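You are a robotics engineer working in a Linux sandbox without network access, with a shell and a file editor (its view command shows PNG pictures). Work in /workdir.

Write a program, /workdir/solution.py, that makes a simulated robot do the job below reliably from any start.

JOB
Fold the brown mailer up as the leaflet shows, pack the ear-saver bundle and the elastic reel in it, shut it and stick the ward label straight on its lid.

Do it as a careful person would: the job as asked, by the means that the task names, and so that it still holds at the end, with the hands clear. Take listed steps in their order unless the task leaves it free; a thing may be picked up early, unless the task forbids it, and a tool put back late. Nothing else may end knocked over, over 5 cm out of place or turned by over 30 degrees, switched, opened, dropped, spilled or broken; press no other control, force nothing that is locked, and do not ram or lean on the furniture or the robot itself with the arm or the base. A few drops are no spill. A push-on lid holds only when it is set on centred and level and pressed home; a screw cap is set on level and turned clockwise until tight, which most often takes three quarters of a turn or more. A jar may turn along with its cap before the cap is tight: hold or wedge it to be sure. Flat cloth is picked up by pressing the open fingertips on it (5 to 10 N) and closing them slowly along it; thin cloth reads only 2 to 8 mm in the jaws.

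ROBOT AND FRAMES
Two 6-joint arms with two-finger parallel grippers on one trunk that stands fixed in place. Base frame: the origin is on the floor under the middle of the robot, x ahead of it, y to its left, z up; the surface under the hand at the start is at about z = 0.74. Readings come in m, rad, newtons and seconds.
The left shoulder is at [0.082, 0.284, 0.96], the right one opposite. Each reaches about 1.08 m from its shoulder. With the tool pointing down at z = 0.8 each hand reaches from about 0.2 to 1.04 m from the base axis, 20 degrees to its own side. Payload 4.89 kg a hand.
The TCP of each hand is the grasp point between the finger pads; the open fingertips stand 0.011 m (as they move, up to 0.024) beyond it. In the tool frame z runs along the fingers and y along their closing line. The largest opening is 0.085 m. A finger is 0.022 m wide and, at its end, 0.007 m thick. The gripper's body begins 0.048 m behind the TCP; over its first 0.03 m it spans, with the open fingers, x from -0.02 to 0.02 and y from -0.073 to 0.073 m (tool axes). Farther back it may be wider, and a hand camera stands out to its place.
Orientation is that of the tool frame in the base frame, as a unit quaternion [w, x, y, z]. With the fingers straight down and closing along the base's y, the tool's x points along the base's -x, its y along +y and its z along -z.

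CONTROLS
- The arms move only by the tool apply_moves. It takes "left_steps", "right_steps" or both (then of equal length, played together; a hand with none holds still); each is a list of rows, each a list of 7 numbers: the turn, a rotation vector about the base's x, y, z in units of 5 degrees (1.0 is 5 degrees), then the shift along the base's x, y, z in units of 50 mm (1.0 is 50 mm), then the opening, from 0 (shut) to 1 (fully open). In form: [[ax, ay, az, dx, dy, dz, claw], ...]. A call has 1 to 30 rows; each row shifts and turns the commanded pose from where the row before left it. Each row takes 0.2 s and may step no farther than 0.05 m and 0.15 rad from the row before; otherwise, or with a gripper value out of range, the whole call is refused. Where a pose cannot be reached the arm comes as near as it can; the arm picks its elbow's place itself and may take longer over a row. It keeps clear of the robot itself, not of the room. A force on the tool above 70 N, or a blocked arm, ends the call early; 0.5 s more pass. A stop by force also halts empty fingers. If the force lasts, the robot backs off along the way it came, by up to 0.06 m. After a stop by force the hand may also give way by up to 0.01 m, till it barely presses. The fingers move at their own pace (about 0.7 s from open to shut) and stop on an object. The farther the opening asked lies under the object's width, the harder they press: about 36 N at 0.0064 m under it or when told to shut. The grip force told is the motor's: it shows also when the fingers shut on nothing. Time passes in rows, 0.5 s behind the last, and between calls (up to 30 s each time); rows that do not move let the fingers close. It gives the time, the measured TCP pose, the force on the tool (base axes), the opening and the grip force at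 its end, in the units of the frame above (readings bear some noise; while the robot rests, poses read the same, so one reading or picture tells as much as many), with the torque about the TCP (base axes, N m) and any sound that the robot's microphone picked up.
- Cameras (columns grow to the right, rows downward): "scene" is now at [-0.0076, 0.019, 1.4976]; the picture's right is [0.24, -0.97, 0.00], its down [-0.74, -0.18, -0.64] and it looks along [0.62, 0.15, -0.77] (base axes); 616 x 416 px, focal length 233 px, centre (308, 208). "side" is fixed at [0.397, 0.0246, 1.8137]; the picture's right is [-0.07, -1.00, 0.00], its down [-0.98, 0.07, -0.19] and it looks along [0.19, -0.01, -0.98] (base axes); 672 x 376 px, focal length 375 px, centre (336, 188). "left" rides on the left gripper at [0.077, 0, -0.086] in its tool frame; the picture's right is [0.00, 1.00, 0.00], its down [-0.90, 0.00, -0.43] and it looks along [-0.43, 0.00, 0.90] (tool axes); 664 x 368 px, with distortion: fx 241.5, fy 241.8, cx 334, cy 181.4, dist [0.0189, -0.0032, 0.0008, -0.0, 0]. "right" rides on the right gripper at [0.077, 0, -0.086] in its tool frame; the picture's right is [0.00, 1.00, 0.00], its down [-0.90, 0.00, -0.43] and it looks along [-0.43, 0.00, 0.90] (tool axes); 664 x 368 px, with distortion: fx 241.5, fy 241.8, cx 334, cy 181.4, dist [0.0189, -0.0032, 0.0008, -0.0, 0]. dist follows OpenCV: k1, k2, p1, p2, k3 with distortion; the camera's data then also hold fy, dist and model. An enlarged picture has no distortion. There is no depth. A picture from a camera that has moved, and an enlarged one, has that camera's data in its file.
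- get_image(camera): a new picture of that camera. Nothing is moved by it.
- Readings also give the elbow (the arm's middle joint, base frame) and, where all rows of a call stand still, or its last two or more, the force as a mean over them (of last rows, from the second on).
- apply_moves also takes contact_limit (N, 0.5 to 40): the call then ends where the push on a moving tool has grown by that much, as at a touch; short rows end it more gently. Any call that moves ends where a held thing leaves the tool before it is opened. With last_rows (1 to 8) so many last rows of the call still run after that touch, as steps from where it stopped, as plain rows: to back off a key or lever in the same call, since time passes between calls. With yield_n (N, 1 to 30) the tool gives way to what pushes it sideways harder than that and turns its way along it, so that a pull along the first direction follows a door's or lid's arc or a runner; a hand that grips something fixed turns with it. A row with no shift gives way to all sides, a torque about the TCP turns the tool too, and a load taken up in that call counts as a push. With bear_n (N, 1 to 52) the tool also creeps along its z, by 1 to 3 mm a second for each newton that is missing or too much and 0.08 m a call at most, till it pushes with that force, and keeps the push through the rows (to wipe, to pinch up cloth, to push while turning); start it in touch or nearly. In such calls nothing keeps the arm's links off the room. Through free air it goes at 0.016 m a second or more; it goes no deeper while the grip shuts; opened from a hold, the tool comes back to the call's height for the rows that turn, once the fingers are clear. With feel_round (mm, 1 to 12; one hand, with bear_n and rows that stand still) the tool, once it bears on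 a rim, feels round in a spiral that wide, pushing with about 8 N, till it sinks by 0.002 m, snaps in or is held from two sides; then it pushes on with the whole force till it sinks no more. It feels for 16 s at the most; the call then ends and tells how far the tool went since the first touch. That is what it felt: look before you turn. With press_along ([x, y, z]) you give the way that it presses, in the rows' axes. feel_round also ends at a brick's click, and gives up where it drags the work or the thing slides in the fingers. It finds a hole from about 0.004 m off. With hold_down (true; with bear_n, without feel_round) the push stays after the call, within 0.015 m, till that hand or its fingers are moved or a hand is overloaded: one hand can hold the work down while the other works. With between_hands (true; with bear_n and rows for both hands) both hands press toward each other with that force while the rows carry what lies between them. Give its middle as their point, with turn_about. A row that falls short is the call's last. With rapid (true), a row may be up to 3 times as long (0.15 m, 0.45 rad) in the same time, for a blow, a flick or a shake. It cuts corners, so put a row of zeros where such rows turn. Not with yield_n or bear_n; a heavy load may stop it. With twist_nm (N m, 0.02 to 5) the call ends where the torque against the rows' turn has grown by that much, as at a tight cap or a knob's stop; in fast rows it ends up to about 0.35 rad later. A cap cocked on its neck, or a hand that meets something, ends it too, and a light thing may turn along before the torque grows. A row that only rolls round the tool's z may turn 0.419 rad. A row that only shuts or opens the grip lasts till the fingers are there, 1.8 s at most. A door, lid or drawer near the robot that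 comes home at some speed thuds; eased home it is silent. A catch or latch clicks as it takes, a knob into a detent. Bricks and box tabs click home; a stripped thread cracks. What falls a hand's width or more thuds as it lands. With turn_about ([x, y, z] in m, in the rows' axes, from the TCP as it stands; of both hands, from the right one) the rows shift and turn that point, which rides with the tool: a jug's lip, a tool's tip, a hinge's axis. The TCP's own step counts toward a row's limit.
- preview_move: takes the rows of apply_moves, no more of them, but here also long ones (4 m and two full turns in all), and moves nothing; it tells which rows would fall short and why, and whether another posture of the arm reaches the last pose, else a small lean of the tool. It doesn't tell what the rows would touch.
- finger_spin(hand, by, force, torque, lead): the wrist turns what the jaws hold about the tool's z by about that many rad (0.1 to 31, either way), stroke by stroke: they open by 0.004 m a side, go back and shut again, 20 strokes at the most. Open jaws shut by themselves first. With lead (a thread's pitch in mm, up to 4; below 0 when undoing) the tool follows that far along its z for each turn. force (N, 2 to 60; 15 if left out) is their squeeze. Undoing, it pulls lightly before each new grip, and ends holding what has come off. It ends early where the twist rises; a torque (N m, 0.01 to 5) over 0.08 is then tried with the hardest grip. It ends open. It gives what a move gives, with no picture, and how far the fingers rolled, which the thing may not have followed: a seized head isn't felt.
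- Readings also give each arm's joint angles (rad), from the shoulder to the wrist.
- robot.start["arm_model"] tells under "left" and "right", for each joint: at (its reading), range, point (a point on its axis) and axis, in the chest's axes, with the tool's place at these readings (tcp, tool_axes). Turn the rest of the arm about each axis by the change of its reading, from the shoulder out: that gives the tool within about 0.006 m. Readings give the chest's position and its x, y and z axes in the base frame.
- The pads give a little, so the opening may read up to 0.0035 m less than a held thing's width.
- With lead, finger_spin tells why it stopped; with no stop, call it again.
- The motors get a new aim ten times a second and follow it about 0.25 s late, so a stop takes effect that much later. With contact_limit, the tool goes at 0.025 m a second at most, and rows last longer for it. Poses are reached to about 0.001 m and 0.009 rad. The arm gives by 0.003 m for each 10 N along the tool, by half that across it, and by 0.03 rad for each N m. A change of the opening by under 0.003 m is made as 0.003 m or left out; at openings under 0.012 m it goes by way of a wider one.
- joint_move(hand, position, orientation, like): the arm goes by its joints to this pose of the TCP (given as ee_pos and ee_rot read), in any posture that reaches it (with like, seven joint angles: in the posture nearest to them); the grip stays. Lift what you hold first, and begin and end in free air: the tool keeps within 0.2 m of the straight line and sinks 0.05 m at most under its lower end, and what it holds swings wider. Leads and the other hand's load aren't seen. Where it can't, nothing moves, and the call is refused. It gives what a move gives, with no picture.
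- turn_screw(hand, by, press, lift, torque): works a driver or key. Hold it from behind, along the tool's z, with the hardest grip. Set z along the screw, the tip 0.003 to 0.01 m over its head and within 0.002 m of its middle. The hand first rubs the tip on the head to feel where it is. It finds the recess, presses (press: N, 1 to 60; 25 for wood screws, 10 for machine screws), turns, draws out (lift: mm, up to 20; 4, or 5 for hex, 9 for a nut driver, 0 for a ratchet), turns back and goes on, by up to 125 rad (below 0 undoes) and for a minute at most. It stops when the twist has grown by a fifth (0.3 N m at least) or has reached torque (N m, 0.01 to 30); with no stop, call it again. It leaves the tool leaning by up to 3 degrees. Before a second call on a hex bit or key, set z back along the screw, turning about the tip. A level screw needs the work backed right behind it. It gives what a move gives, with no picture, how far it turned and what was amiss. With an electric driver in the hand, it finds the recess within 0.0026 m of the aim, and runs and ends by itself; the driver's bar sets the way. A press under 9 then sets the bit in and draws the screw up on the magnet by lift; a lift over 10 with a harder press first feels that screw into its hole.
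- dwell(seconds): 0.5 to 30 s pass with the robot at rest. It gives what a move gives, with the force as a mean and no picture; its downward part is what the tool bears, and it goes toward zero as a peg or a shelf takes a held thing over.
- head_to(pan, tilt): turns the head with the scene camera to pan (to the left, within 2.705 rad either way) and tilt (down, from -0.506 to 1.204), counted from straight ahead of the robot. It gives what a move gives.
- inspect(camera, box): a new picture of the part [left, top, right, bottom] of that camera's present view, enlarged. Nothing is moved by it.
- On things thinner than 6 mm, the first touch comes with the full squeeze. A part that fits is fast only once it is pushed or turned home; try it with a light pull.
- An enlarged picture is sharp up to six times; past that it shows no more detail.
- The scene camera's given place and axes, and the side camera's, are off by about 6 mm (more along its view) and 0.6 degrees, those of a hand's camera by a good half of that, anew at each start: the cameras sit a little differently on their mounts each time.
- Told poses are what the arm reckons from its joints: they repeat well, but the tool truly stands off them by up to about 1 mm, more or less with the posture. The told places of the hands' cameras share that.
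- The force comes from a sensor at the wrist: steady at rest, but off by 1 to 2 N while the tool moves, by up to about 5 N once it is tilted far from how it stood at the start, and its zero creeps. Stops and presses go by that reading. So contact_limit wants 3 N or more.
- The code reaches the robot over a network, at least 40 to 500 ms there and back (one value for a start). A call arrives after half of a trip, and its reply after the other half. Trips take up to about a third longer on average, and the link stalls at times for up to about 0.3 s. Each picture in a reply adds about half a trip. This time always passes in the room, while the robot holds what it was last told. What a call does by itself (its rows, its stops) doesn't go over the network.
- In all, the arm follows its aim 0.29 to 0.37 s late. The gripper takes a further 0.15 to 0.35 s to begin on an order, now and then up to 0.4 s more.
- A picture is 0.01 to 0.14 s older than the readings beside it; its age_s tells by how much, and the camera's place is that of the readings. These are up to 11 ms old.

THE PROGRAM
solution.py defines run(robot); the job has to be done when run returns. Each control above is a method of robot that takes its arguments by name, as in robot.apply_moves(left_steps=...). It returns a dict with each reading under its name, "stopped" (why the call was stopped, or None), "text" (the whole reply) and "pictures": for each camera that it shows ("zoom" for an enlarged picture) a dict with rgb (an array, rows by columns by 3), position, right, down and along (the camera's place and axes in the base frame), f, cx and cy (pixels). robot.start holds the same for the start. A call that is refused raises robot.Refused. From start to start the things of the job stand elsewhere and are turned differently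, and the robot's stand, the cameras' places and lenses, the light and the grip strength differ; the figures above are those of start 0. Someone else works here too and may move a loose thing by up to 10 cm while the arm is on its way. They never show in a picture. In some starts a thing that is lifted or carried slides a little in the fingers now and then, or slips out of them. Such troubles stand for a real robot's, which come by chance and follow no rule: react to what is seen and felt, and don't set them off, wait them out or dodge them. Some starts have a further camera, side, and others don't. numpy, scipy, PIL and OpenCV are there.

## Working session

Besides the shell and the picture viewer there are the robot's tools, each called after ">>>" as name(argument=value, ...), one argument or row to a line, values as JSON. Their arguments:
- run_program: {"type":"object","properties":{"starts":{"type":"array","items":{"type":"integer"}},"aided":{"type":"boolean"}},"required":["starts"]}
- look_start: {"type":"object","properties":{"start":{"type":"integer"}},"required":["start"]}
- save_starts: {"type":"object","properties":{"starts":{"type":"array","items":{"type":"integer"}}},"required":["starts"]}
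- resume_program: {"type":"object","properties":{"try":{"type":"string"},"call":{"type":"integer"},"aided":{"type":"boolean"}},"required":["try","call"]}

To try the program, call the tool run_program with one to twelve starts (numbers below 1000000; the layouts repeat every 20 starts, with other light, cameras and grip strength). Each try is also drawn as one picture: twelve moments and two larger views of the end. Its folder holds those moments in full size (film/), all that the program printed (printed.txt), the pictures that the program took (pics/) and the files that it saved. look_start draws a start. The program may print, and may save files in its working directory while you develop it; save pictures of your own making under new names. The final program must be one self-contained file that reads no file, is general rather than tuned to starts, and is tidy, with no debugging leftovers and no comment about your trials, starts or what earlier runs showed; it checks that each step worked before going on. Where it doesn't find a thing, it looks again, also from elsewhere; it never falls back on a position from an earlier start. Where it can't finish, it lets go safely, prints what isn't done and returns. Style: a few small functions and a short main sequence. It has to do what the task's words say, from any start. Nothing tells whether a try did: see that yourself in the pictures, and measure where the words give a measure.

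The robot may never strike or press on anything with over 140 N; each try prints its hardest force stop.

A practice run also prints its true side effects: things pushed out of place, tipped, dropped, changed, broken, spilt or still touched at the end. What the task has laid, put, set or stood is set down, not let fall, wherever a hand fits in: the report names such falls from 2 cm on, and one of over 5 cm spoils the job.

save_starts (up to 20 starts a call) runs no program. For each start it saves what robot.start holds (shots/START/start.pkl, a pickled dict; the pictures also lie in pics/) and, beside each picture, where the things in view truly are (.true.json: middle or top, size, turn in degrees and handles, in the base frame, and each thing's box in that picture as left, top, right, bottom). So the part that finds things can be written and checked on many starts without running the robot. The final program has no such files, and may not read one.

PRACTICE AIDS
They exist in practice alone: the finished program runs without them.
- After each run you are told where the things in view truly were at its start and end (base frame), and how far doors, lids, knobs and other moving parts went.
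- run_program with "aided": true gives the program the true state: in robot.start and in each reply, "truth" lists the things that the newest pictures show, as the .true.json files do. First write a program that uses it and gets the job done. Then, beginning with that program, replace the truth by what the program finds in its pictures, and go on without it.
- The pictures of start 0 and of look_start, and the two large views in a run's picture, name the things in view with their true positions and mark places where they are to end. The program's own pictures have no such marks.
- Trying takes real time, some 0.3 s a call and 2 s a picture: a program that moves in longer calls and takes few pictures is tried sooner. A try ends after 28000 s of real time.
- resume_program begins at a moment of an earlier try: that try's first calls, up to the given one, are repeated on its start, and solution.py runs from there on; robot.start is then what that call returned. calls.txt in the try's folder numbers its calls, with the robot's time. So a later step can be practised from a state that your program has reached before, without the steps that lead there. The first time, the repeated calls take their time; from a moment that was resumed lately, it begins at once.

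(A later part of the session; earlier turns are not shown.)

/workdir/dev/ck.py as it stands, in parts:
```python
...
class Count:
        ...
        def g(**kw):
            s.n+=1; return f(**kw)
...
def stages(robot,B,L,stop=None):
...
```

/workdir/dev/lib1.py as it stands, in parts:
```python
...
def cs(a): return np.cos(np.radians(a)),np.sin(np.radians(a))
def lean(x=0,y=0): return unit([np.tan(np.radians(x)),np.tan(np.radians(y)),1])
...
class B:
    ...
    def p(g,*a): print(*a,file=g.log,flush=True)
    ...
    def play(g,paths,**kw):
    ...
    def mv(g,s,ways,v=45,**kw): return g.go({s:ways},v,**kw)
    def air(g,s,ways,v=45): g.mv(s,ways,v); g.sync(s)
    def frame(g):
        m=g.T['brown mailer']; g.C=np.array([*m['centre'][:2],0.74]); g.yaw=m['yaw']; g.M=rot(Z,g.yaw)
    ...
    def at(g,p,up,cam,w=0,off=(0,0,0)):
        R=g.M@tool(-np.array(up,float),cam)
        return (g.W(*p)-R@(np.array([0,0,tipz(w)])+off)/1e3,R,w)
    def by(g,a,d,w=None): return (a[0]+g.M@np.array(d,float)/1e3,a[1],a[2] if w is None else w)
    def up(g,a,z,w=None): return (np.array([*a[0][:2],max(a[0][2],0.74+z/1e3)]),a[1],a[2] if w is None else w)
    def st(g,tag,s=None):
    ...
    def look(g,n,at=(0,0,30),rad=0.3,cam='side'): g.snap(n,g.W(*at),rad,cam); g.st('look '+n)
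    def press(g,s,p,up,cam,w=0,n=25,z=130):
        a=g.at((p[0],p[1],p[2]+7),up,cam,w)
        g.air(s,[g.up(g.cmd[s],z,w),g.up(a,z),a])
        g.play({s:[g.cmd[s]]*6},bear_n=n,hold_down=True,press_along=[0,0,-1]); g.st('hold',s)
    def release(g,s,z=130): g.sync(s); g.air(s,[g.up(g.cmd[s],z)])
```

>>> run_program(
  starts=[16,36,56,76],
  aided=true,
)

```text
start 16: the program crashed; ended at 42 s after 20 calls; force stops 0; side effects: sp mailer left inner is still touched; picture: runs/010_start16/film.png
truly, at the start (base frame, m): brown mailer middle [0.596, -0.005, 0.741], turned -34.0 degrees; ear-saver bundle middle [0.477, 0.223, 0.749], turned 88.0 degrees; brown mailer inside top [0.599, -0.002, 0.743], turned -34.0 degrees; elastic reel middle [0.654, 0.331, 0.749], turned 51.0 degrees; ward label middle [0.968, -0.222, 0.815], turned -10.0 degrees; brown mailer left lid wing middle [0.598, 0.204, 0.741], turned to 0.0 degrees (shut 90.0, open 0.0); brown mailer tuck flap middle [0.739, 0.209, 0.741], turned to -0.0 degrees (shut 90.0, open 0.0); brown mailer right front ear middle [0.652, -0.147, 0.741], turned to -0.0 degrees (shut 90.0, open 0.0); brown mailer lid middle [0.693, 0.14, 0.741], turned to -0.0 degrees (shut 90.0, open 0.0); brown mailer front wall middle [0.548, -0.078, 0.741], turned to 0.0 degrees (shut 90.0, open 0.0); brown mailer right outer wall middle [0.709, -0.08, 0.741], turned to -0.0 degrees (shut 90.0, open 0.0); small stock carton middle [0.771, 0.544, 0.785], turned -45.0 degrees; brown mailer left back ear middle [0.541, 0.136, 0.741], turned to 0.0 degrees (shut 90.0, open 0.0); brown mailer right wall top middle [0.738, -0.1, 0.741], turned to 0.0 degrees (shut 90.0, open 0.0); leaflet middle [0.96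, 0.281, 0.873], turned -49.0 degrees; brown mailer right inner wall middle [0.766, -0.119, 0.741], turned to 0.0 degrees (shut 90.0, open 0.0)
truly, at the end (base frame, m): brown mailer middle [0.597, -0.005, 0.742], turned -33.0 degrees; ear-saver bundle middle [0.477, 0.223, 0.749], turned 88.0 degrees; brown mailer inside top [0.599, -0.002, 0.743], turned -33.0 degrees; elastic reel middle [0.654, 0.331, 0.749], turned 51.0 degrees; ward label middle [0.968, -0.222, 0.815], turned -10.0 degrees; brown mailer left inner wall middle [0.427, 0.107, 0.741], turned to 0.2 degrees (shut 90.0, open 0.0); brown mailer left wall top middle [0.455, 0.089, 0.741], turned to -0.2 degrees (shut 90.0, open 0.0); brown mailer left outer wall middle [0.485, 0.069, 0.741], turned to -0.0 degrees (shut 90.0, open 0.0); brown mailer left back ear middle [0.541, 0.136, 0.742], turned to 0.0 degrees (shut 90.0, open 0.0); brown mailer left front ear middle [0.445, -0.008, 0.742], turned to 0.0 degrees (shut 90.0, open 0.0); brown mailer tuck flap middle [0.739, 0.209, 0.741], turned to 0.0 degrees (shut 90.0, open 0.0); brown mailer lid middle [0.693, 0.14, 0.742], turned to -0.0 degrees (shut 90.0, open 0.0); brown mailer left lid wing middle [0.597, 0.204, 0.742], turned to 0.0 degrees (shut 90.0, open 0.0); brown mailer right lid wing middle [0.79, 0.077, 0.742], turned to -0.0 degrees (shut 90.0, open 0.0); brown mailer back wall middle [0.646, 0.068, 0.742], turned to 0.0 degrees (shut 90.0, open 0.0); brown mailer front wall middle [0.549, -0.078, 0.742], turned to 0.0 degrees (shut 90.0, open 0.0)
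truly, parts that move: brown mailer left lid wing turns from 90 (shut) to 0 (open) degrees: 0 at the start, 0 to 0 on the way, 0 at the end; brown mailer tuck flap turns from 90 (shut) to 0 (open) degrees: -0 at the start, -0 to -0 on the way, 0 at the end; brown mailer right front ear turns from 90 (shut) to 0 (open) degrees: -0 at the start, -0 to -0 on the way, -0 at the end; brown mailer lid turns from 90 (shut) to 0 (open) degrees: -0 at the start, -0 to -0 on the way, -0 at the end; brown mailer front wall turns from 90 (shut) to 0 (open) degrees: 0 at the start, 0 to 6.5 on the way, 0 at the end; brown mailer right outer wall turns from 90 (shut) to 0 (open) degrees: -0 at the start, -0 to 0.1 on the way, 0.1 at the end; brown mailer left back ear turns from 90 (shut) to 0 (open) degrees: 0 at the start, 0 to 0 on the way, 0 at the end; brown mailer right wall top turns from 90 (shut) to 0 (open) degrees: 0 at the start, 0 to 0 on the way, -0 at the end
Traceback (most recent call last):
  File "solution.py", line 156, in run
    stages(robot,B,[('front',front),('back',back)])
    ~~~~~~^^^^^^^^^^^^^^^^^^^^^^^^^^^^^^^^^^^^^^^^^
  File "solution.py", line 117, in stages
    f(b)
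    ~^^^
  File "solution.py", line 152, in back
    arc=edge_lift(g,1,(-30,56.5,0),(0,1,0),228.3,1,VAR in(1,3),[4,4,7,7][VAR])
  File "solution.py", line 130, in edge_lift
    g.air(s,[g.up(g.cmd[s],150,w),g.up(a0,150),a0])
    ~~~~~^^^^^^^^^^^^^^^^^^^^^^^^^^^^^^^^^^^^^^^^^^
  File "solution.py", line 60, in air
    def air(g,s,ways,v=45): g.mv(s,ways,v); g.sync(s)
                            ~~~~^^^^^^^^^^
  File "solution.py", line 59, in mv
    def mv(g,s,ways,v=45,**kw): return g.go({s:ways},v,**kw)
                                       ~~~~^^^^^^^^^^^^^^^^^
  File "solution.py", line 58, in go
    def go(g,hw,v=45,wr=0.14,**kw): return g.play({s:g.interp(g.cmd[s],w,v,wr) for s,w in hw.items()},**kw)
                                           ~~~~~~^^^^^^^^^^^^^^^^^^^^^^^^^^^^^^^^^^^^^^^^^^^^^^^^^^^^^^^^^^
  File "solution.py", line 48, in play
    g.p('SHORT',r['text'][:900]); g.sync(s); raise Short()
                                             ^^^^^^^^^^^^^
<run_path>.Short

start 36: the program ran to its end; ended at 68 s after 28 calls; force stops 0; side effects: sp mailer left inner is still touched; picture: runs/010_start36/film.png
truly, at the start (base frame, m): brown mailer middle [0.596, -0.005, 0.741], turned -34.0 degrees; ear-saver bundle middle [0.477, 0.223, 0.749], turned 88.0 degrees; brown mailer inside top [0.599, -0.002, 0.743], turned -34.0 degrees; elastic reel middle [0.654, 0.331, 0.749], turned 51.0 degrees; ward label middle [0.968, -0.222, 0.815], turned -10.0 degrees; brown mailer left lid wing middle [0.598, 0.204, 0.741], turned to 0.0 degrees (shut 90.0, open 0.0); brown mailer tuck flap middle [0.739, 0.209, 0.741], turned to -0.0 degrees (shut 90.0, open 0.0); brown mailer left back ear middle [0.541, 0.136, 0.741], turned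 to 0.0 degrees (shut 90.0, open 0.0); small stock carton middle [0.771, 0.544, 0.785], turned -45.0 degrees; brown mailer front wall middle [0.548, -0.078, 0.741], turned to 0.0 degrees (shut 90.0, open 0.0); brown mailer lid middle [0.693, 0.14, 0.741], turned to -0.0 degrees (shut 90.0, open 0.0); brown mailer right front ear middle [0.652, -0.147, 0.741], turned to -0.0 degrees (shut 90.0, open 0.0); brown mailer left front ear middle [0.444, -0.008, 0.741], turned to -0.0 degrees (shut 90.0, open 0.0); brown mailer right outer wall middle [0.709, -0.08, 0.741], turned to -0.0 degrees (shut 90.0, open 0.0); brown mailer left inner wall middle [0.427, 0.108, 0.741], turned to 0.0 degrees (shut 90.0, open 0.0); brown mailer left wall top middle [0.455, 0.089, 0.741], turned to 0.0 degrees (shut 90.0, open 0.0)
truly, at the end (base frame, m): brown mailer middle [0.597, -0.006, 0.742], turned -34.0 degrees; ear-saver bundle middle [0.477, 0.223, 0.749], turned 88.0 degrees; brown mailer inside top [0.599, -0.002, 0.743], turned -34.0 degrees; elastic reel middle [0.654, 0.331, 0.749], turned 51.0 degrees; ward label middle [0.968, -0.222, 0.815], turned -10.0 degrees; brown mailer left inner wall middle [0.427, 0.108, 0.741], turned to 0.2 degrees (shut 90.0, open 0.0); brown mailer left wall top middle [0.456, 0.089, 0.741], turned to -0.2 degrees (shut 90.0, open 0.0); brown mailer left outer wall middle [0.485, 0.069, 0.741], turned to -0.0 degrees (shut 90.0, open 0.0); brown mailer left back ear middle [0.541, 0.136, 0.742], turned to 0.0 degrees (shut 90.0, open 0.0); brown mailer left front ear middle [0.445, -0.008, 0.742], turned to 0.0 degrees (shut 90.0, open 0.0); brown mailer left lid wing middle [0.598, 0.204, 0.742], turned to 0.0 degrees (shut 90.0, open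 0.0); brown mailer back wall middle [0.646, 0.068, 0.742], turned to 0.0 degrees (shut 90.0, open 0.0); brown mailer front wall middle [0.548, -0.079, 0.742], turned to 0.0 degrees (shut 90.0, open 0.0); brown mailer lid middle [0.694, 0.14, 0.742], turned to -0.0 degrees (shut 90.0, open 0.0); brown mailer right back ear middle [0.749, -0.003, 0.742], turned to 0.0 degrees (shut 90.0, open 0.0); brown mailer right lid wing middle [0.79, 0.076, 0.742], turned to -0.0 degrees (shut 90.0, open 0.0)
truly, parts that move: brown mailer left lid wing turns from 90 (shut) to 0 (open) degrees: 0 at the start, 0 to 0 on the way, 0 at the end; brown mailer tuck flap turns from 90 (shut) to 0 (open) degrees: -0 at the start, -0 to -0 on the way, 0 at the end; brown mailer left back ear turns from 90 (shut) to 0 (open) degrees: 0 at the start, 0 to 0 on the way, 0 at the end; brown mailer front wall turns from 90 (shut) to 0 (open) degrees: 0 at the start, 0 to 0 on the way, 0 at the end; brown mailer lid turns from 90 (shut) to 0 (open) degrees: -0 at the start, -0 to -0 on the way, -0 at the end; brown mailer right front ear turns from 90 (shut) to 0 (open) degrees: -0 at the start, -0 to -0 on the way, 0 at the end; brown mailer left front ear turns from 90 (shut) to 0 (open) degrees: -0 at the start, -0 to -0 on the way, 0 at the end; brown mailer right outer wall turns from 90 (shut) to 0 (open) degrees: -0 at the start, -0 to -0 on the way, 0 at the end

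start 56: the program crashed; ended at 44 s after 20 calls; force stops 0; side effects: sp mailer left inner is still touched; picture: runs/010_start56/film.png
truly, at the start (base frame, m): brown mailer middle [0.596, -0.005, 0.741], turned -34.0 degrees; ear-saver bundle middle [0.477, 0.223, 0.749], turned 88.0 degrees; brown mailer inside top [0.599, -0.002, 0.743], turned -34.0 degrees; elastic reel middle [0.654, 0.331, 0.749], turned 51.0 degrees; ward label middle [0.968, -0.222, 0.815], turned -10.0 degrees; brown mailer right front ear middle [0.652, -0.147, 0.741], turned to -0.0 degrees (shut 90.0, open 0.0); small stock carton middle [0.771, 0.544, 0.785], turned -45.0 degrees; brown mailer front wall middle [0.548, -0.078, 0.741], turned to 0.0 degrees (shut 90.0, open 0.0); brown mailer tuck flap middle [0.739, 0.209, 0.741], turned to -0.0 degrees (shut 90.0, open 0.0); brown mailer left lid wing middle [0.598, 0.204, 0.741], turned to 0.0 degrees (shut 90.0, open 0.0); brown mailer right outer wall middle [0.709, -0.08, 0.741], turned to -0.0 degrees (shut 90.0, open 0.0); brown mailer right wall top middle [0.738, -0.1, 0.741], turned to 0.0 degrees (shut 90.0, open 0.0); brown mailer right inner wall middle [0.766, -0.119, 0.741], turned to 0.0 degrees (shut 90.0, open 0.0); leaflet middle [0.96, 0.281, 0.873], turned -49.0 degrees; brown mailer lid middle [0.693, 0.14, 0.741], turned to -0.0 degrees (shut 90.0, open 0.0); brown mailer left back ear middle [0.541, 0.136, 0.741], turned to 0.0 degrees (shut 90.0, open 0.0)
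truly, at the end (base frame, m): brown mailer middle [0.599, -0.004, 0.742], turned -33.0 degrees; ear-saver bundle middle [0.477, 0.223, 0.749], turned 88.0 degrees; brown mailer inside top [0.601, -0.001, 0.743], turned -33.0 degrees; elastic reel middle [0.654, 0.331, 0.749], turned 51.0 degrees; ward label middle [0.968, -0.222, 0.815], turned -10.0 degrees; brown mailer left inner wall middle [0.427, 0.106, 0.741], turned to 0.2 degrees (shut 90.0, open 0.0); brown mailer left wall top middle [0.456, 0.088, 0.741], turned to -0.2 degrees (shut 90.0, open 0.0); brown mailer left outer wall middle [0.485, 0.069, 0.741], turned to -0.0 degrees (shut 90.0, open 0.0); brown mailer left back ear middle [0.54, 0.136, 0.742], turned to 0.0 degrees (shut 90.0, open 0.0); brown mailer left front ear middle [0.447, -0.01, 0.742], turned to 0.0 degrees (shut 90.0, open 0.0); brown mailer tuck flap middle [0.737, 0.213, 0.742], turned to 0.0 degrees (shut 90.0, open 0.0); brown mailer lid middle [0.693, 0.143, 0.742], turned to -0.0 degrees (shut 90.0, open 0.0); brown mailer left lid wing middle [0.596, 0.205, 0.742], turned to 0.0 degrees (shut 90.0, open 0.0); brown mailer right lid wing middle [0.79, 0.081, 0.742], turned to -0.0 degrees (shut 90.0, open 0.0); brown mailer back wall middle [0.646, 0.07, 0.742], turned to 0.0 degrees (shut 90.0, open 0.0); brown mailer front wall middle [0.551, -0.078, 0.742], turned to 0.1 degrees (shut 90.0, open 0.0)
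truly, parts that move: brown mailer right front ear turns from 90 (shut) to 0 (open) degrees: -0 at the start, -0 to -0 on the way, -0 at the end; brown mailer front wall turns from 90 (shut) to 0 (open) degrees: 0 at the start, 0 to 6.7 on the way, 0.1 at the end; brown mailer tuck flap turns from 90 (shut) to 0 (open) degrees: -0 at the start, -0 to -0 on the way, 0 at the end; brown mailer left lid wing turns from 90 (shut) to 0 (open) degrees: 0 at the start, 0 to 0 on the way, 0 at the end; brown mailer right outer wall turns from 90 (shut) to 0 (open) degrees: -0 at the start, -0 to 0.3 on the way, 0.2 at the end; brown mailer right wall top turns from 90 (shut) to 0 (open) degrees: 0 at the start, 0 to 0 on the way, -0 at the end; brown mailer right inner wall turns from 90 (shut) to 0 (open) degrees: 0 at the start, 0 to 0 on the way, 0 at the end; brown mailer lid turns from 90 (shut) to 0 (open) degrees: -0 at the start, -0 to -0 on the way, -0 at the end
Traceback (most recent call last):
  File "solution.py", line 156, in run
    stages(robot,B,[('front',front),('back',back)])
    ~~~~~~^^^^^^^^^^^^^^^^^^^^^^^^^^^^^^^^^^^^^^^^^
  File "solution.py", line 117, in stages
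    f(b)
    ~^^^
  File "solution.py", line 152, in back
    arc=edge_lift(g,1,(-30,56.5,0),(0,1,0),228.3,1,VAR in(1,3),[4,4,7,7][VAR])
  File "solution.py", line 130, in edge_lift
    g.air(s,[g.up(g.cmd[s],150,w),g.up(a0,150),a0])
    ~~~~~^^^^^^^^^^^^^^^^^^^^^^^^^^^^^^^^^^^^^^^^^^
  File "solution.py", line 60, in air
    def air(g,s,ways,v=45): g.mv(s,ways,v); g.sync(s)
                            ~~~~^^^^^^^^^^
  File "solution.py", line 59, in mv
    def mv(g,s,ways,v=45,**kw): return g.go({s:ways},v,**kw)
                                       ~~~~^^^^^^^^^^^^^^^^^
  File "solution.py", line 58, in go
    def go(g,hw,v=45,wr=0.14,**kw): return g.play({s:g.interp(g.cmd[s],w,v,wr) for s,w in hw.items()},**kw)
                                           ~~~~~~^^^^^^^^^^^^^^^^^^^^^^^^^^^^^^^^^^^^^^^^^^^^^^^^^^^^^^^^^^
  File "solution.py", line 48, in play
    g.p('SHORT',r['text'][:900]); g.sync(s); raise Short()
                                             ^^^^^^^^^^^^^
<run_path>.Short

start 76: the program ran to its end; ended at 56 s after 28 calls; force stops 0; side effects: sp mailer left inner is still touched; picture: runs/010_start76/film.png
truly, at the start (base frame, m): brown mailer middle [0.596, -0.005, 0.741], turned -34.0 degrees; ear-saver bundle middle [0.477, 0.223, 0.749], turned 88.0 degrees; brown mailer inside top [0.599, -0.002, 0.743], turned -34.0 degrees; elastic reel middle [0.654, 0.331, 0.749], turned 51.0 degrees; ward label middle [0.968, -0.222, 0.815], turned -10.0 degrees; brown mailer front wall middle [0.548, -0.078, 0.741], turned to 0.0 degrees (shut 90.0, open 0.0); brown mailer right front ear middle [0.652, -0.147, 0.741], turned to -0.0 degrees (shut 90.0, open 0.0); brown mailer left front ear middle [0.444, -0.008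, 0.741], turned to -0.0 degrees (shut 90.0, open 0.0); brown mailer right outer wall middle [0.709, -0.08, 0.741], turned to -0.0 degrees (shut 90.0, open 0.0); brown mailer right wall top middle [0.738, -0.1, 0.741], turned to 0.0 degrees (shut 90.0, open 0.0); brown mailer tuck flap middle [0.739, 0.209, 0.741], turned to -0.0 degrees (shut 90.0, open 0.0); brown mailer left lid wing middle [0.598, 0.204, 0.741], turned to 0.0 degrees (shut 90.0, open 0.0); brown mailer left outer wall middle [0.484, 0.07, 0.741], turned to -0.0 degrees (shut 90.0, open 0.0); brown mailer right inner wall middle [0.766, -0.119, 0.741], turned to 0.0 degrees (shut 90.0, open 0.0); brown mailer back wall middle [0.645, 0.068, 0.741], turned to -0.0 degrees (shut 90.0, open 0.0); brown mailer lid middle [0.693, 0.14, 0.741], turned to -0.0 degrees (shut 90.0, open 0.0)
truly, at the end (base frame, m): brown mailer middle [0.597, -0.006, 0.742], turned -34.0 degrees; ear-saver bundle middle [0.477, 0.223, 0.749], turned 88.0 degrees; brown mailer inside top [0.599, -0.002, 0.743], turned -34.0 degrees; elastic reel middle [0.654, 0.331, 0.749], turned 51.0 degrees; ward label middle [0.968, -0.222, 0.815], turned -10.0 degrees; brown mailer left inner wall middle [0.427, 0.108, 0.741], turned to 0.2 degrees (shut 90.0, open 0.0); brown mailer left wall top middle [0.455, 0.089, 0.741], turned to -0.1 degrees (shut 90.0, open 0.0); brown mailer left outer wall middle [0.484, 0.069, 0.741], turned to -0.0 degrees (shut 90.0, open 0.0); brown mailer left back ear middle [0.541, 0.136, 0.742], turned to 0.0 degrees (shut 90.0, open 0.0); brown mailer left front ear middle [0.445, -0.008, 0.742], turned to 0.0 degrees (shut 90.0, open 0.0); brown mailer left lid wing middle [0.598, 0.204, 0.742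], turned to 0.0 degrees (shut 90.0, open 0.0); brown mailer back wall middle [0.646, 0.068, 0.742], turned to -0.0 degrees (shut 90.0, open 0.0); brown mailer front wall middle [0.548, -0.079, 0.742], turned to 0.0 degrees (shut 90.0, open 0.0); brown mailer lid middle [0.694, 0.14, 0.742], turned to -0.0 degrees (shut 90.0, open 0.0); brown mailer right back ear middle [0.749, -0.003, 0.742], turned to 0.0 degrees (shut 90.0, open 0.0); brown mailer right lid wing middle [0.79, 0.076, 0.742], turned to 0.0 degrees (shut 90.0, open 0.0)
truly, parts that move: brown mailer front wall turns from 90 (shut) to 0 (open) degrees: 0 at the start, 0 to 0 on the way, 0 at the end; brown mailer right front ear turns from 90 (shut) to 0 (open) degrees: -0 at the start, -0 to -0 on the way, 0 at the end; brown mailer left front ear turns from 90 (shut) to 0 (open) degrees: -0 at the start, -0 to -0 on the way, 0 at the end; brown mailer right outer wall turns from 90 (shut) to 0 (open) degrees: -0 at the start, -0 to -0 on the way, 0 at the end; brown mailer right wall top turns from 90 (shut) to 0 (open) degrees: 0 at the start, 0 to 0 on the way, -0 at the end; brown mailer tuck flap turns from 90 (shut) to 0 (open) degrees: -0 at the start, -0 to -0 on the way, 0 at the end; brown mailer left lid wing turns from 90 (shut) to 0 (open) degrees: 0 at the start, 0 to 0 on the way, 0 at the end; brown mailer left outer wall turns from 90 (shut) to 0 (open) degrees: -0 at the start, -0 to -0 on the way, -0 at the end
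```

```bash
cd /workdir/runs; for s in 16 36 56 76; do echo "## $s"; cut -c1-330 010_start$s/log.txt | grep -v '^\(left\|right\|chest\|head\|time\)'; done
```

```text
## 16
hold tip[-38.9 23.4 3.3] e[0.0 0.0 0.0] F[-2.9 -0.2 16.5] w0  box(1 -0 1 0 0)
look a   box(1 -0 1 0 0)
push tip[40.5 -125.8 -1.4] e[0.5 -0.5 0.1] F[0.9 -1.5 -0.1] w0  box(1 -0 1 0 0)
bear tip[40.6 -124.9 -0.9] e[0.0 0.0 0.0] F[0.9 -4.0 1.6] w0  box(1 -0 1 0 0)
lift tip[40.5 -124.8 0.1] e[0.0 0.0 0.0] F[1.4 -3.9 -1.0] w0 fw=1 box(1 -0 1 0 0)
lift tip[40.5 -124.5 2.5] e[0.0 0.0 0.0] F[1.2 -3.7 -1.3] w0 fw=3 box(1 -0 1 0 0)
lift tip[40.1 -124.1 6.9] e[0.0 0.0 0.0] F[0.2 -2.9 -1.9] w0 fw=6 box(1 -0 1 0 0)
25 tip[40.2 -111.2 25.3] e[0.0 0.0 0.0] F[0.1 0.1 -0.6] w0  box(1 1 1 1 0)
80 tip[39.8 -73.0 51.6] e[-0.2 -0.5 0.4] F[0.2 0.3 -0.2] w0  box(1 1 1 1 0)
110 tip[39.7 -47.8 44.6] e[-0.4 -0.7 -0.5] F[0.5 -0.0 0.4] w0  box(1 1 1 1 0)
168 tip[39.5 -22.7 13.1] e[-0.5 -0.7 0.1] F[0.4 0.1 -0.1] w0  box(1 1 1 1 0)
off tip[39.1 -60.6 129.6] e[0.0 0.0 0.0] F[0.0 -0.2 -0.2] w0  box(1 1 1 1 0)
== front call 15 t=31.6 wall=92
hold tip[-201.7 0.2 4.7] e[0.0 0.0 0.0] F[-0.8 0.1 20.9] w74  box(0 0 2 1 0)
look b   box(0 0 2 1 0)
SHORT time: 42.2
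## 36
hold tip[-39.7 23.9 3.0] e[0.0 0.0 0.0] F[-4.3 -0.5 16.4] w0  box(1 1 1 0 0)
look a   box(1 1 1 0 0)
push tip[39.9 -101.4 1.0] e[-0.3 0.1 4.0] F[-0.6 -3.0 13.3] w36  box(1 -0 1 0 0)
bear tip[39.9 -100.8 0.8] e[0.0 0.0 0.0] F[-0.8 -4.5 13.2] w36  box(1 -0 1 0 0)
lift tip[39.9 -100.4 0.6] e[0.0 0.0 0.0] F[-0.3 -4.6 9.1] w36  box(1 -0 1 0 0)
STOP stopped in row 2 (right hand): the held thing left the tool; the commanded pose is now the measured one
lift tip[39.6 -99.3 1.5] e[0.0 0.0 0.0] F[-0.6 -1.6 2.7] w34  box(1 -0 1 0 0)
lift tip[39.9 -98.0 5.0] e[0.0 0.0 0.0] F[0.1 -0.8 1.0] w34  box(1 -0 1 0 0)
25 tip[39.7 -84.9 22.3] e[0.0 0.0 0.0] F[0.4 0.0 0.0] w34  box(1 -0 1 0 0)
80 tip[40.1 -48.4 49.2] e[0.3 0.3 -0.2] F[-0.1 -0.8 0.5] w34  box(1 -0 1 0 0)
110 tip[39.2 -23.1 43.1] e[-0.6 0.1 -0.2] F[-0.2 0.3 0.5] w34  box(1 -0 1 0 0)
off tip[39.4 -23.0 96.8] e[0.0 0.0 0.0] F[0.2 0.1 0.2] w34  box(1 -0 1 0 0)
== front call 14 t=36.2 wall=102
hold tip[-203.4 0.7 4.6] e[0.0 0.0 0.0] F[-3.8 -0.2 23.2] w74  box(0 0 2 0 0)
look b   box(0 0 2 0 0)
push tip[-30.1 266.4 0.8] e[-0.0 -0.5 3.9] F[-1.3 -0.8 9.3] w36  box(0 0 2 0 0)
bear tip[-29.8 265.1 0.6] e[0.0 0.0 0.0] F[-1.3 2.1 7.5] w36  box(0 0 2 0 0)
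lift tip[-29.9 264.7 0.8] e[0.0 0.0 0.0] F[0.1 3.2 3.7] w35  box(0 0 2 0 0)
STOP stopped in row 2 (right hand): the held thing left the tool; the commanded pose is now the measured one
lift tip[-29.5 263.5 1.9] e[0.0 0.0 0.0] F[-0.3 1.9 1.4] w34  box(0 0 2 0 0)
lift tip[-29.8 262.3 5.1] e[0.0 0.0 0.0] F[-0.5 0.7 -0.4] w34  box(0 0 2 0 0)
25 tip[-30.0 234.8 91.6] e[0.0 0.0 0.0] F[0.3 0.2 -1.2] w34  box(0 0 2 0 0)
80 tip[-30.2 76.9 211.0] e[-0.2 -0.2 0.1] F[-1.1 0.4 -0.4] w34  box(0 0 2 0 0)
look c   box(0 0 2 0 0)
== back call 28 t=67.8 wall=188
## 56
hold tip[-40.3 24.2 3.1] e[0.0 0.0 0.0] F[-3.0 -1.2 15.3] w0  box(1 1 1 0 0)
look a   box(1 1 1 0 0)
push tip[40.5 -125.5 -1.4] e[0.5 -0.1 0.1] F[-0.1 0.7 -0.5] w0  box(1 -0 1 0 0)
bear tip[40.7 -124.1 -0.2] e[0.0 0.0 0.0] F[0.2 -7.6 4.3] w0  box(1 1 1 0 0)
lift tip[41.2 -123.5 -0.0] e[0.0 0.0 0.0] F[1.6 -8.0 0.1] w0 fw=1 box(1 1 1 1 0)
lift tip[41.6 -122.9 2.6] e[0.0 0.0 0.0] F[3.2 -8.0 -1.6] w0 fw=3 box(2 1 1 1 0)
lift tip[41.7 -122.4 6.5] e[0.0 0.0 0.0] F[3.5 -8.0 -1.9] w0 fw=7 box(2 1 1 1 0)
25 tip[40.3 -111.4 26.0] e[0.0 0.0 0.0] F[-0.3 -0.1 -0.7] w0  box(2 3 1 1 0)
80 tip[40.0 -72.5 51.5] e[-0.0 -0.0 0.3] F[-0.1 0.1 -0.2] w0  box(2 3 1 1 0)
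110 tip[39.8 -47.3 45.1] e[-0.2 -0.3 -0.0] F[0.2 0.3 -0.6] w0  box(2 3 1 1 0)
168 tip[39.8 -22.2 13.1] e[-0.2 -0.2 0.1] F[-0.1 0.4 0.2] w0  box(2 3 1 1 0)
off tip[39.4 -61.0 129.6] e[0.0 0.0 0.0] F[0.1 0.6 -0.5] w0  box(2 3 1 1 0)
== front call 15 t=32.8 wall=97
hold tip[-202.2 -0.2 4.9] e[0.0 0.0 0.0] F[-1.4 0.1 23.0] w74  box(0 0 2 0 0)
look b   box(0 0 2 0 0)
SHORT time: 43.7
## 76
hold tip[-38.4 23.6 3.4] e[0.0 0.0 0.0] F[-1.8 -0.5 16.8] w0  box(1 1 1 0 0)
look a   box(1 1 1 0 0)
push tip[40.3 -101.2 0.3] e[0.3 0.1 3.3] F[-0.3 -2.9 11.1] w37  box(1 -0 1 0 0)
bear tip[40.2 -100.6 0.4] e[0.0 0.0 0.0] F[-0.3 -6.3 12.3] w37  box(1 -0 1 0 0)
lift tip[40.3 -99.6 0.7] e[0.0 0.0 0.0] F[0.2 -4.7 8.3] w36  box(1 -0 1 0 0)
STOP stopped in row 2 (right hand): the held thing left the tool; the commanded pose is now the measured one
lift tip[39.5 -97.1 1.6] e[0.0 0.0 0.0] F[-0.6 -0.9 2.0] w35  box(1 -0 1 0 0)
lift tip[39.3 -93.3 5.0] e[0.0 0.0 0.0] F[0.3 -0.6 -0.2] w34  box(1 -0 1 0 0)
25 tip[39.7 -75.4 21.4] e[0.0 0.0 0.0] F[0.3 -0.9 0.3] w34  box(1 -0 1 0 0)
80 tip[39.6 -48.7 49.0] e[-0.6 -0.1 -0.4] F[0.2 -0.8 0.7] w34  box(1 -0 1 0 0)
110 tip[40.2 -23.7 42.6] e[0.0 -0.5 -0.7] F[0.1 -0.4 1.1] w34  box(1 -0 1 0 0)
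off tip[39.7 -23.6 96.6] e[0.0 0.0 0.0] F[0.6 -0.9 -0.4] w34  box(1 -0 1 0 0)
== front call 14 t=31.1 wall=87
hold tip[-203.5 0.6 4.8] e[0.0 0.0 0.0] F[-1.2 -1.0 19.9] w77  box(1 -1 2 0 0)
look b   box(1 -1 2 0 0)
push tip[-29.4 267.6 0.7] e[0.6 0.7 3.7] F[0.3 -1.0 10.1] w36  box(0 0 2 0 0)
bear tip[-29.5 266.1 0.4] e[0.0 0.0 0.0] F[-0.1 4.0 8.8] w36  box(1 -1 2 0 0)
lift tip[-29.4 264.8 0.6] e[0.0 0.0 0.0] F[0.5 2.6 5.4] w36  box(1 -1 2 0 0)
STOP stopped in row 2 (right hand): the held thing left the tool; the commanded pose is now the measured one
lift tip[-29.5 262.2 1.7] e[0.0 0.0 0.0] F[0.4 1.6 2.6] w35  box(1 -1 2 0 0)
lift tip[-28.9 260.9 4.9] e[0.0 0.0 0.0] F[0.6 0.8 1.9] w33  box(1 -1 2 0 0)
25 tip[-29.8 229.3 90.6] e[0.0 0.0 0.0] F[0.2 -0.1 0.5] w34  box(1 -1 2 0 0)
80 tip[-29.3 76.8 210.9] e[0.8 -0.4 0.0] F[0.3 0.1 0.5] w34  box(1 -1 2 0 0)
look c   box(1 -1 2 0 0)
== back call 28 t=56.2 wall=159
```

```bash
cd /workdir/dev; python - <<'EOF'
s=open('ck.py').read()
s=s.replace("        f(b)\n","        try: f(b)\n        except Exception:\n            import traceback; b.p(traceback.format_exc()[-700:]); break\n")
open('ck.py','w').write(s)
s=open('lib1.py').read()
s=s.replace("g.p('SHORT',r['text'][:900])","g.p('SHORT',[l for l in r['text'].split('\\n') if 'short' in l or 'reach' in l or 'row' in l])")
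s=s.replace("g.play({s:[g.cmd[s]]*6},bear_n=n,hold_down=True,press_along=[0,0,-1]); g.st('hold',s)","g.play({s:[g.by(g.cmd[s],(0,0,-d)) for d in(4,7,10,13,13,13,13,13)]},bear_n=n,hold_down=True,press_along=[0,0,-1]); g.st('hold',s)")
open('lib1.py','w').write(s)
EOF
cat > x1.py <<'EOF'
def edge_lift(g,s,h,d,R0,face,n):
    d=np.array(d,float); h=np.array(h,float); cam=(s,0,0) if face!='side' else d
    w=50 if face=='in' else 0; L0=5 if face=='in' else 0
    def arc(a,r,L=0,dz=0):
        c,k=cs(a); L=L+L0; up=Z*cs(L)[0]+d*cs(L)[1]; N=-d*cs(L)[0]+Z*cs(L)[1]
        return g.at(h+d*r*c+Z*(r*k+dz)+N*{'in':w/2,'out':-6.5,'side':-11}[face],up,cam,w)
    a0=arc(0,R0+5,dz=7)
    g.air(s,[g.up(g.cmd[s],150,w),g.up(a0,150),a0])
    g.mv(s,[arc(0,R0+5,dz=-1.0),arc(0,R0+2,dz=-1),arc(0,R0-2,dz=-1)],4); g.st('push',s)
    P=list(map(float,-g.M@d))
    g.play({s:[g.cmd[s]]*5},bear_n=n,press_along=P); g.st('bear',s)
    p0=g.cmd[s]; ref=arc(0,R0); path=[]
    for a in (1,2.5,4.5,7,10,13,16):
        q=arc(a,R0); path.append((q[0]-ref[0]+p0[0],q[1],w))
    g.play({s:path},bear_n=n,press_along=P); g.st(16,s)
    return arc
def front(g):
    g.frame(); g.press(-1,(-25,24,3),lean(-35),(0,1,0),n=40); g.look('a',(0,-90,0),0.1)
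    arc=edge_lift(g,1,(32,-56.5,0),(0,-1,0),62.8,['in','in','out','side'][VAR],[6,11,14,11][VAR])
    g.mv(1,[arc(a,r,L) for a,r,L in((22,60,8),(30,59,16),(40,57,20),(50,54,20))],8); g.st(50,1)
    g.air(1,[g.by(g.cmd[1],(0,-40,0)),g.up(g.by(g.cmd[1],(0,-40,0)),150)]); g.st('off',1)
def back(g):
    g.release(-1); g.frame(); g.press(1,(203,0,3),lean(15),(1,0,0),70,40); g.look('b',(0,170,0),0.12)
    arc=edge_lift(g,-1,(40,56.5,0),(0,1,0),228.3,['in','in','out','side'][VAR],[3,6,6,6][VAR])
    g.mv(-1,[arc(a,r,L) for a,r,L in((22,226,5),(30,225,10),(40,224,10),(50,221,10))],25); g.st(50,-1)
    g.look('c')
def run(robot):
    stages(robot,B,[('front',front),('back',back)])
EOF
./mk lib1.py ck.py x1.py
cat > lg <<'EOF'
#!/bin/bash
# print logs of run number $1 (default last)
cd /workdir/runs; n=${1:-$(ls | sed 's/_.*//' | sort -n | tail -1)}; n=$(printf %03d $((10#$n)))
for d in ${n}_*; do echo "## $d"; grep -a -E "${2:-.}" $d/log.txt | cut -c1-260; done
EOF
chmod +x lg
```

```text
(no output)
```

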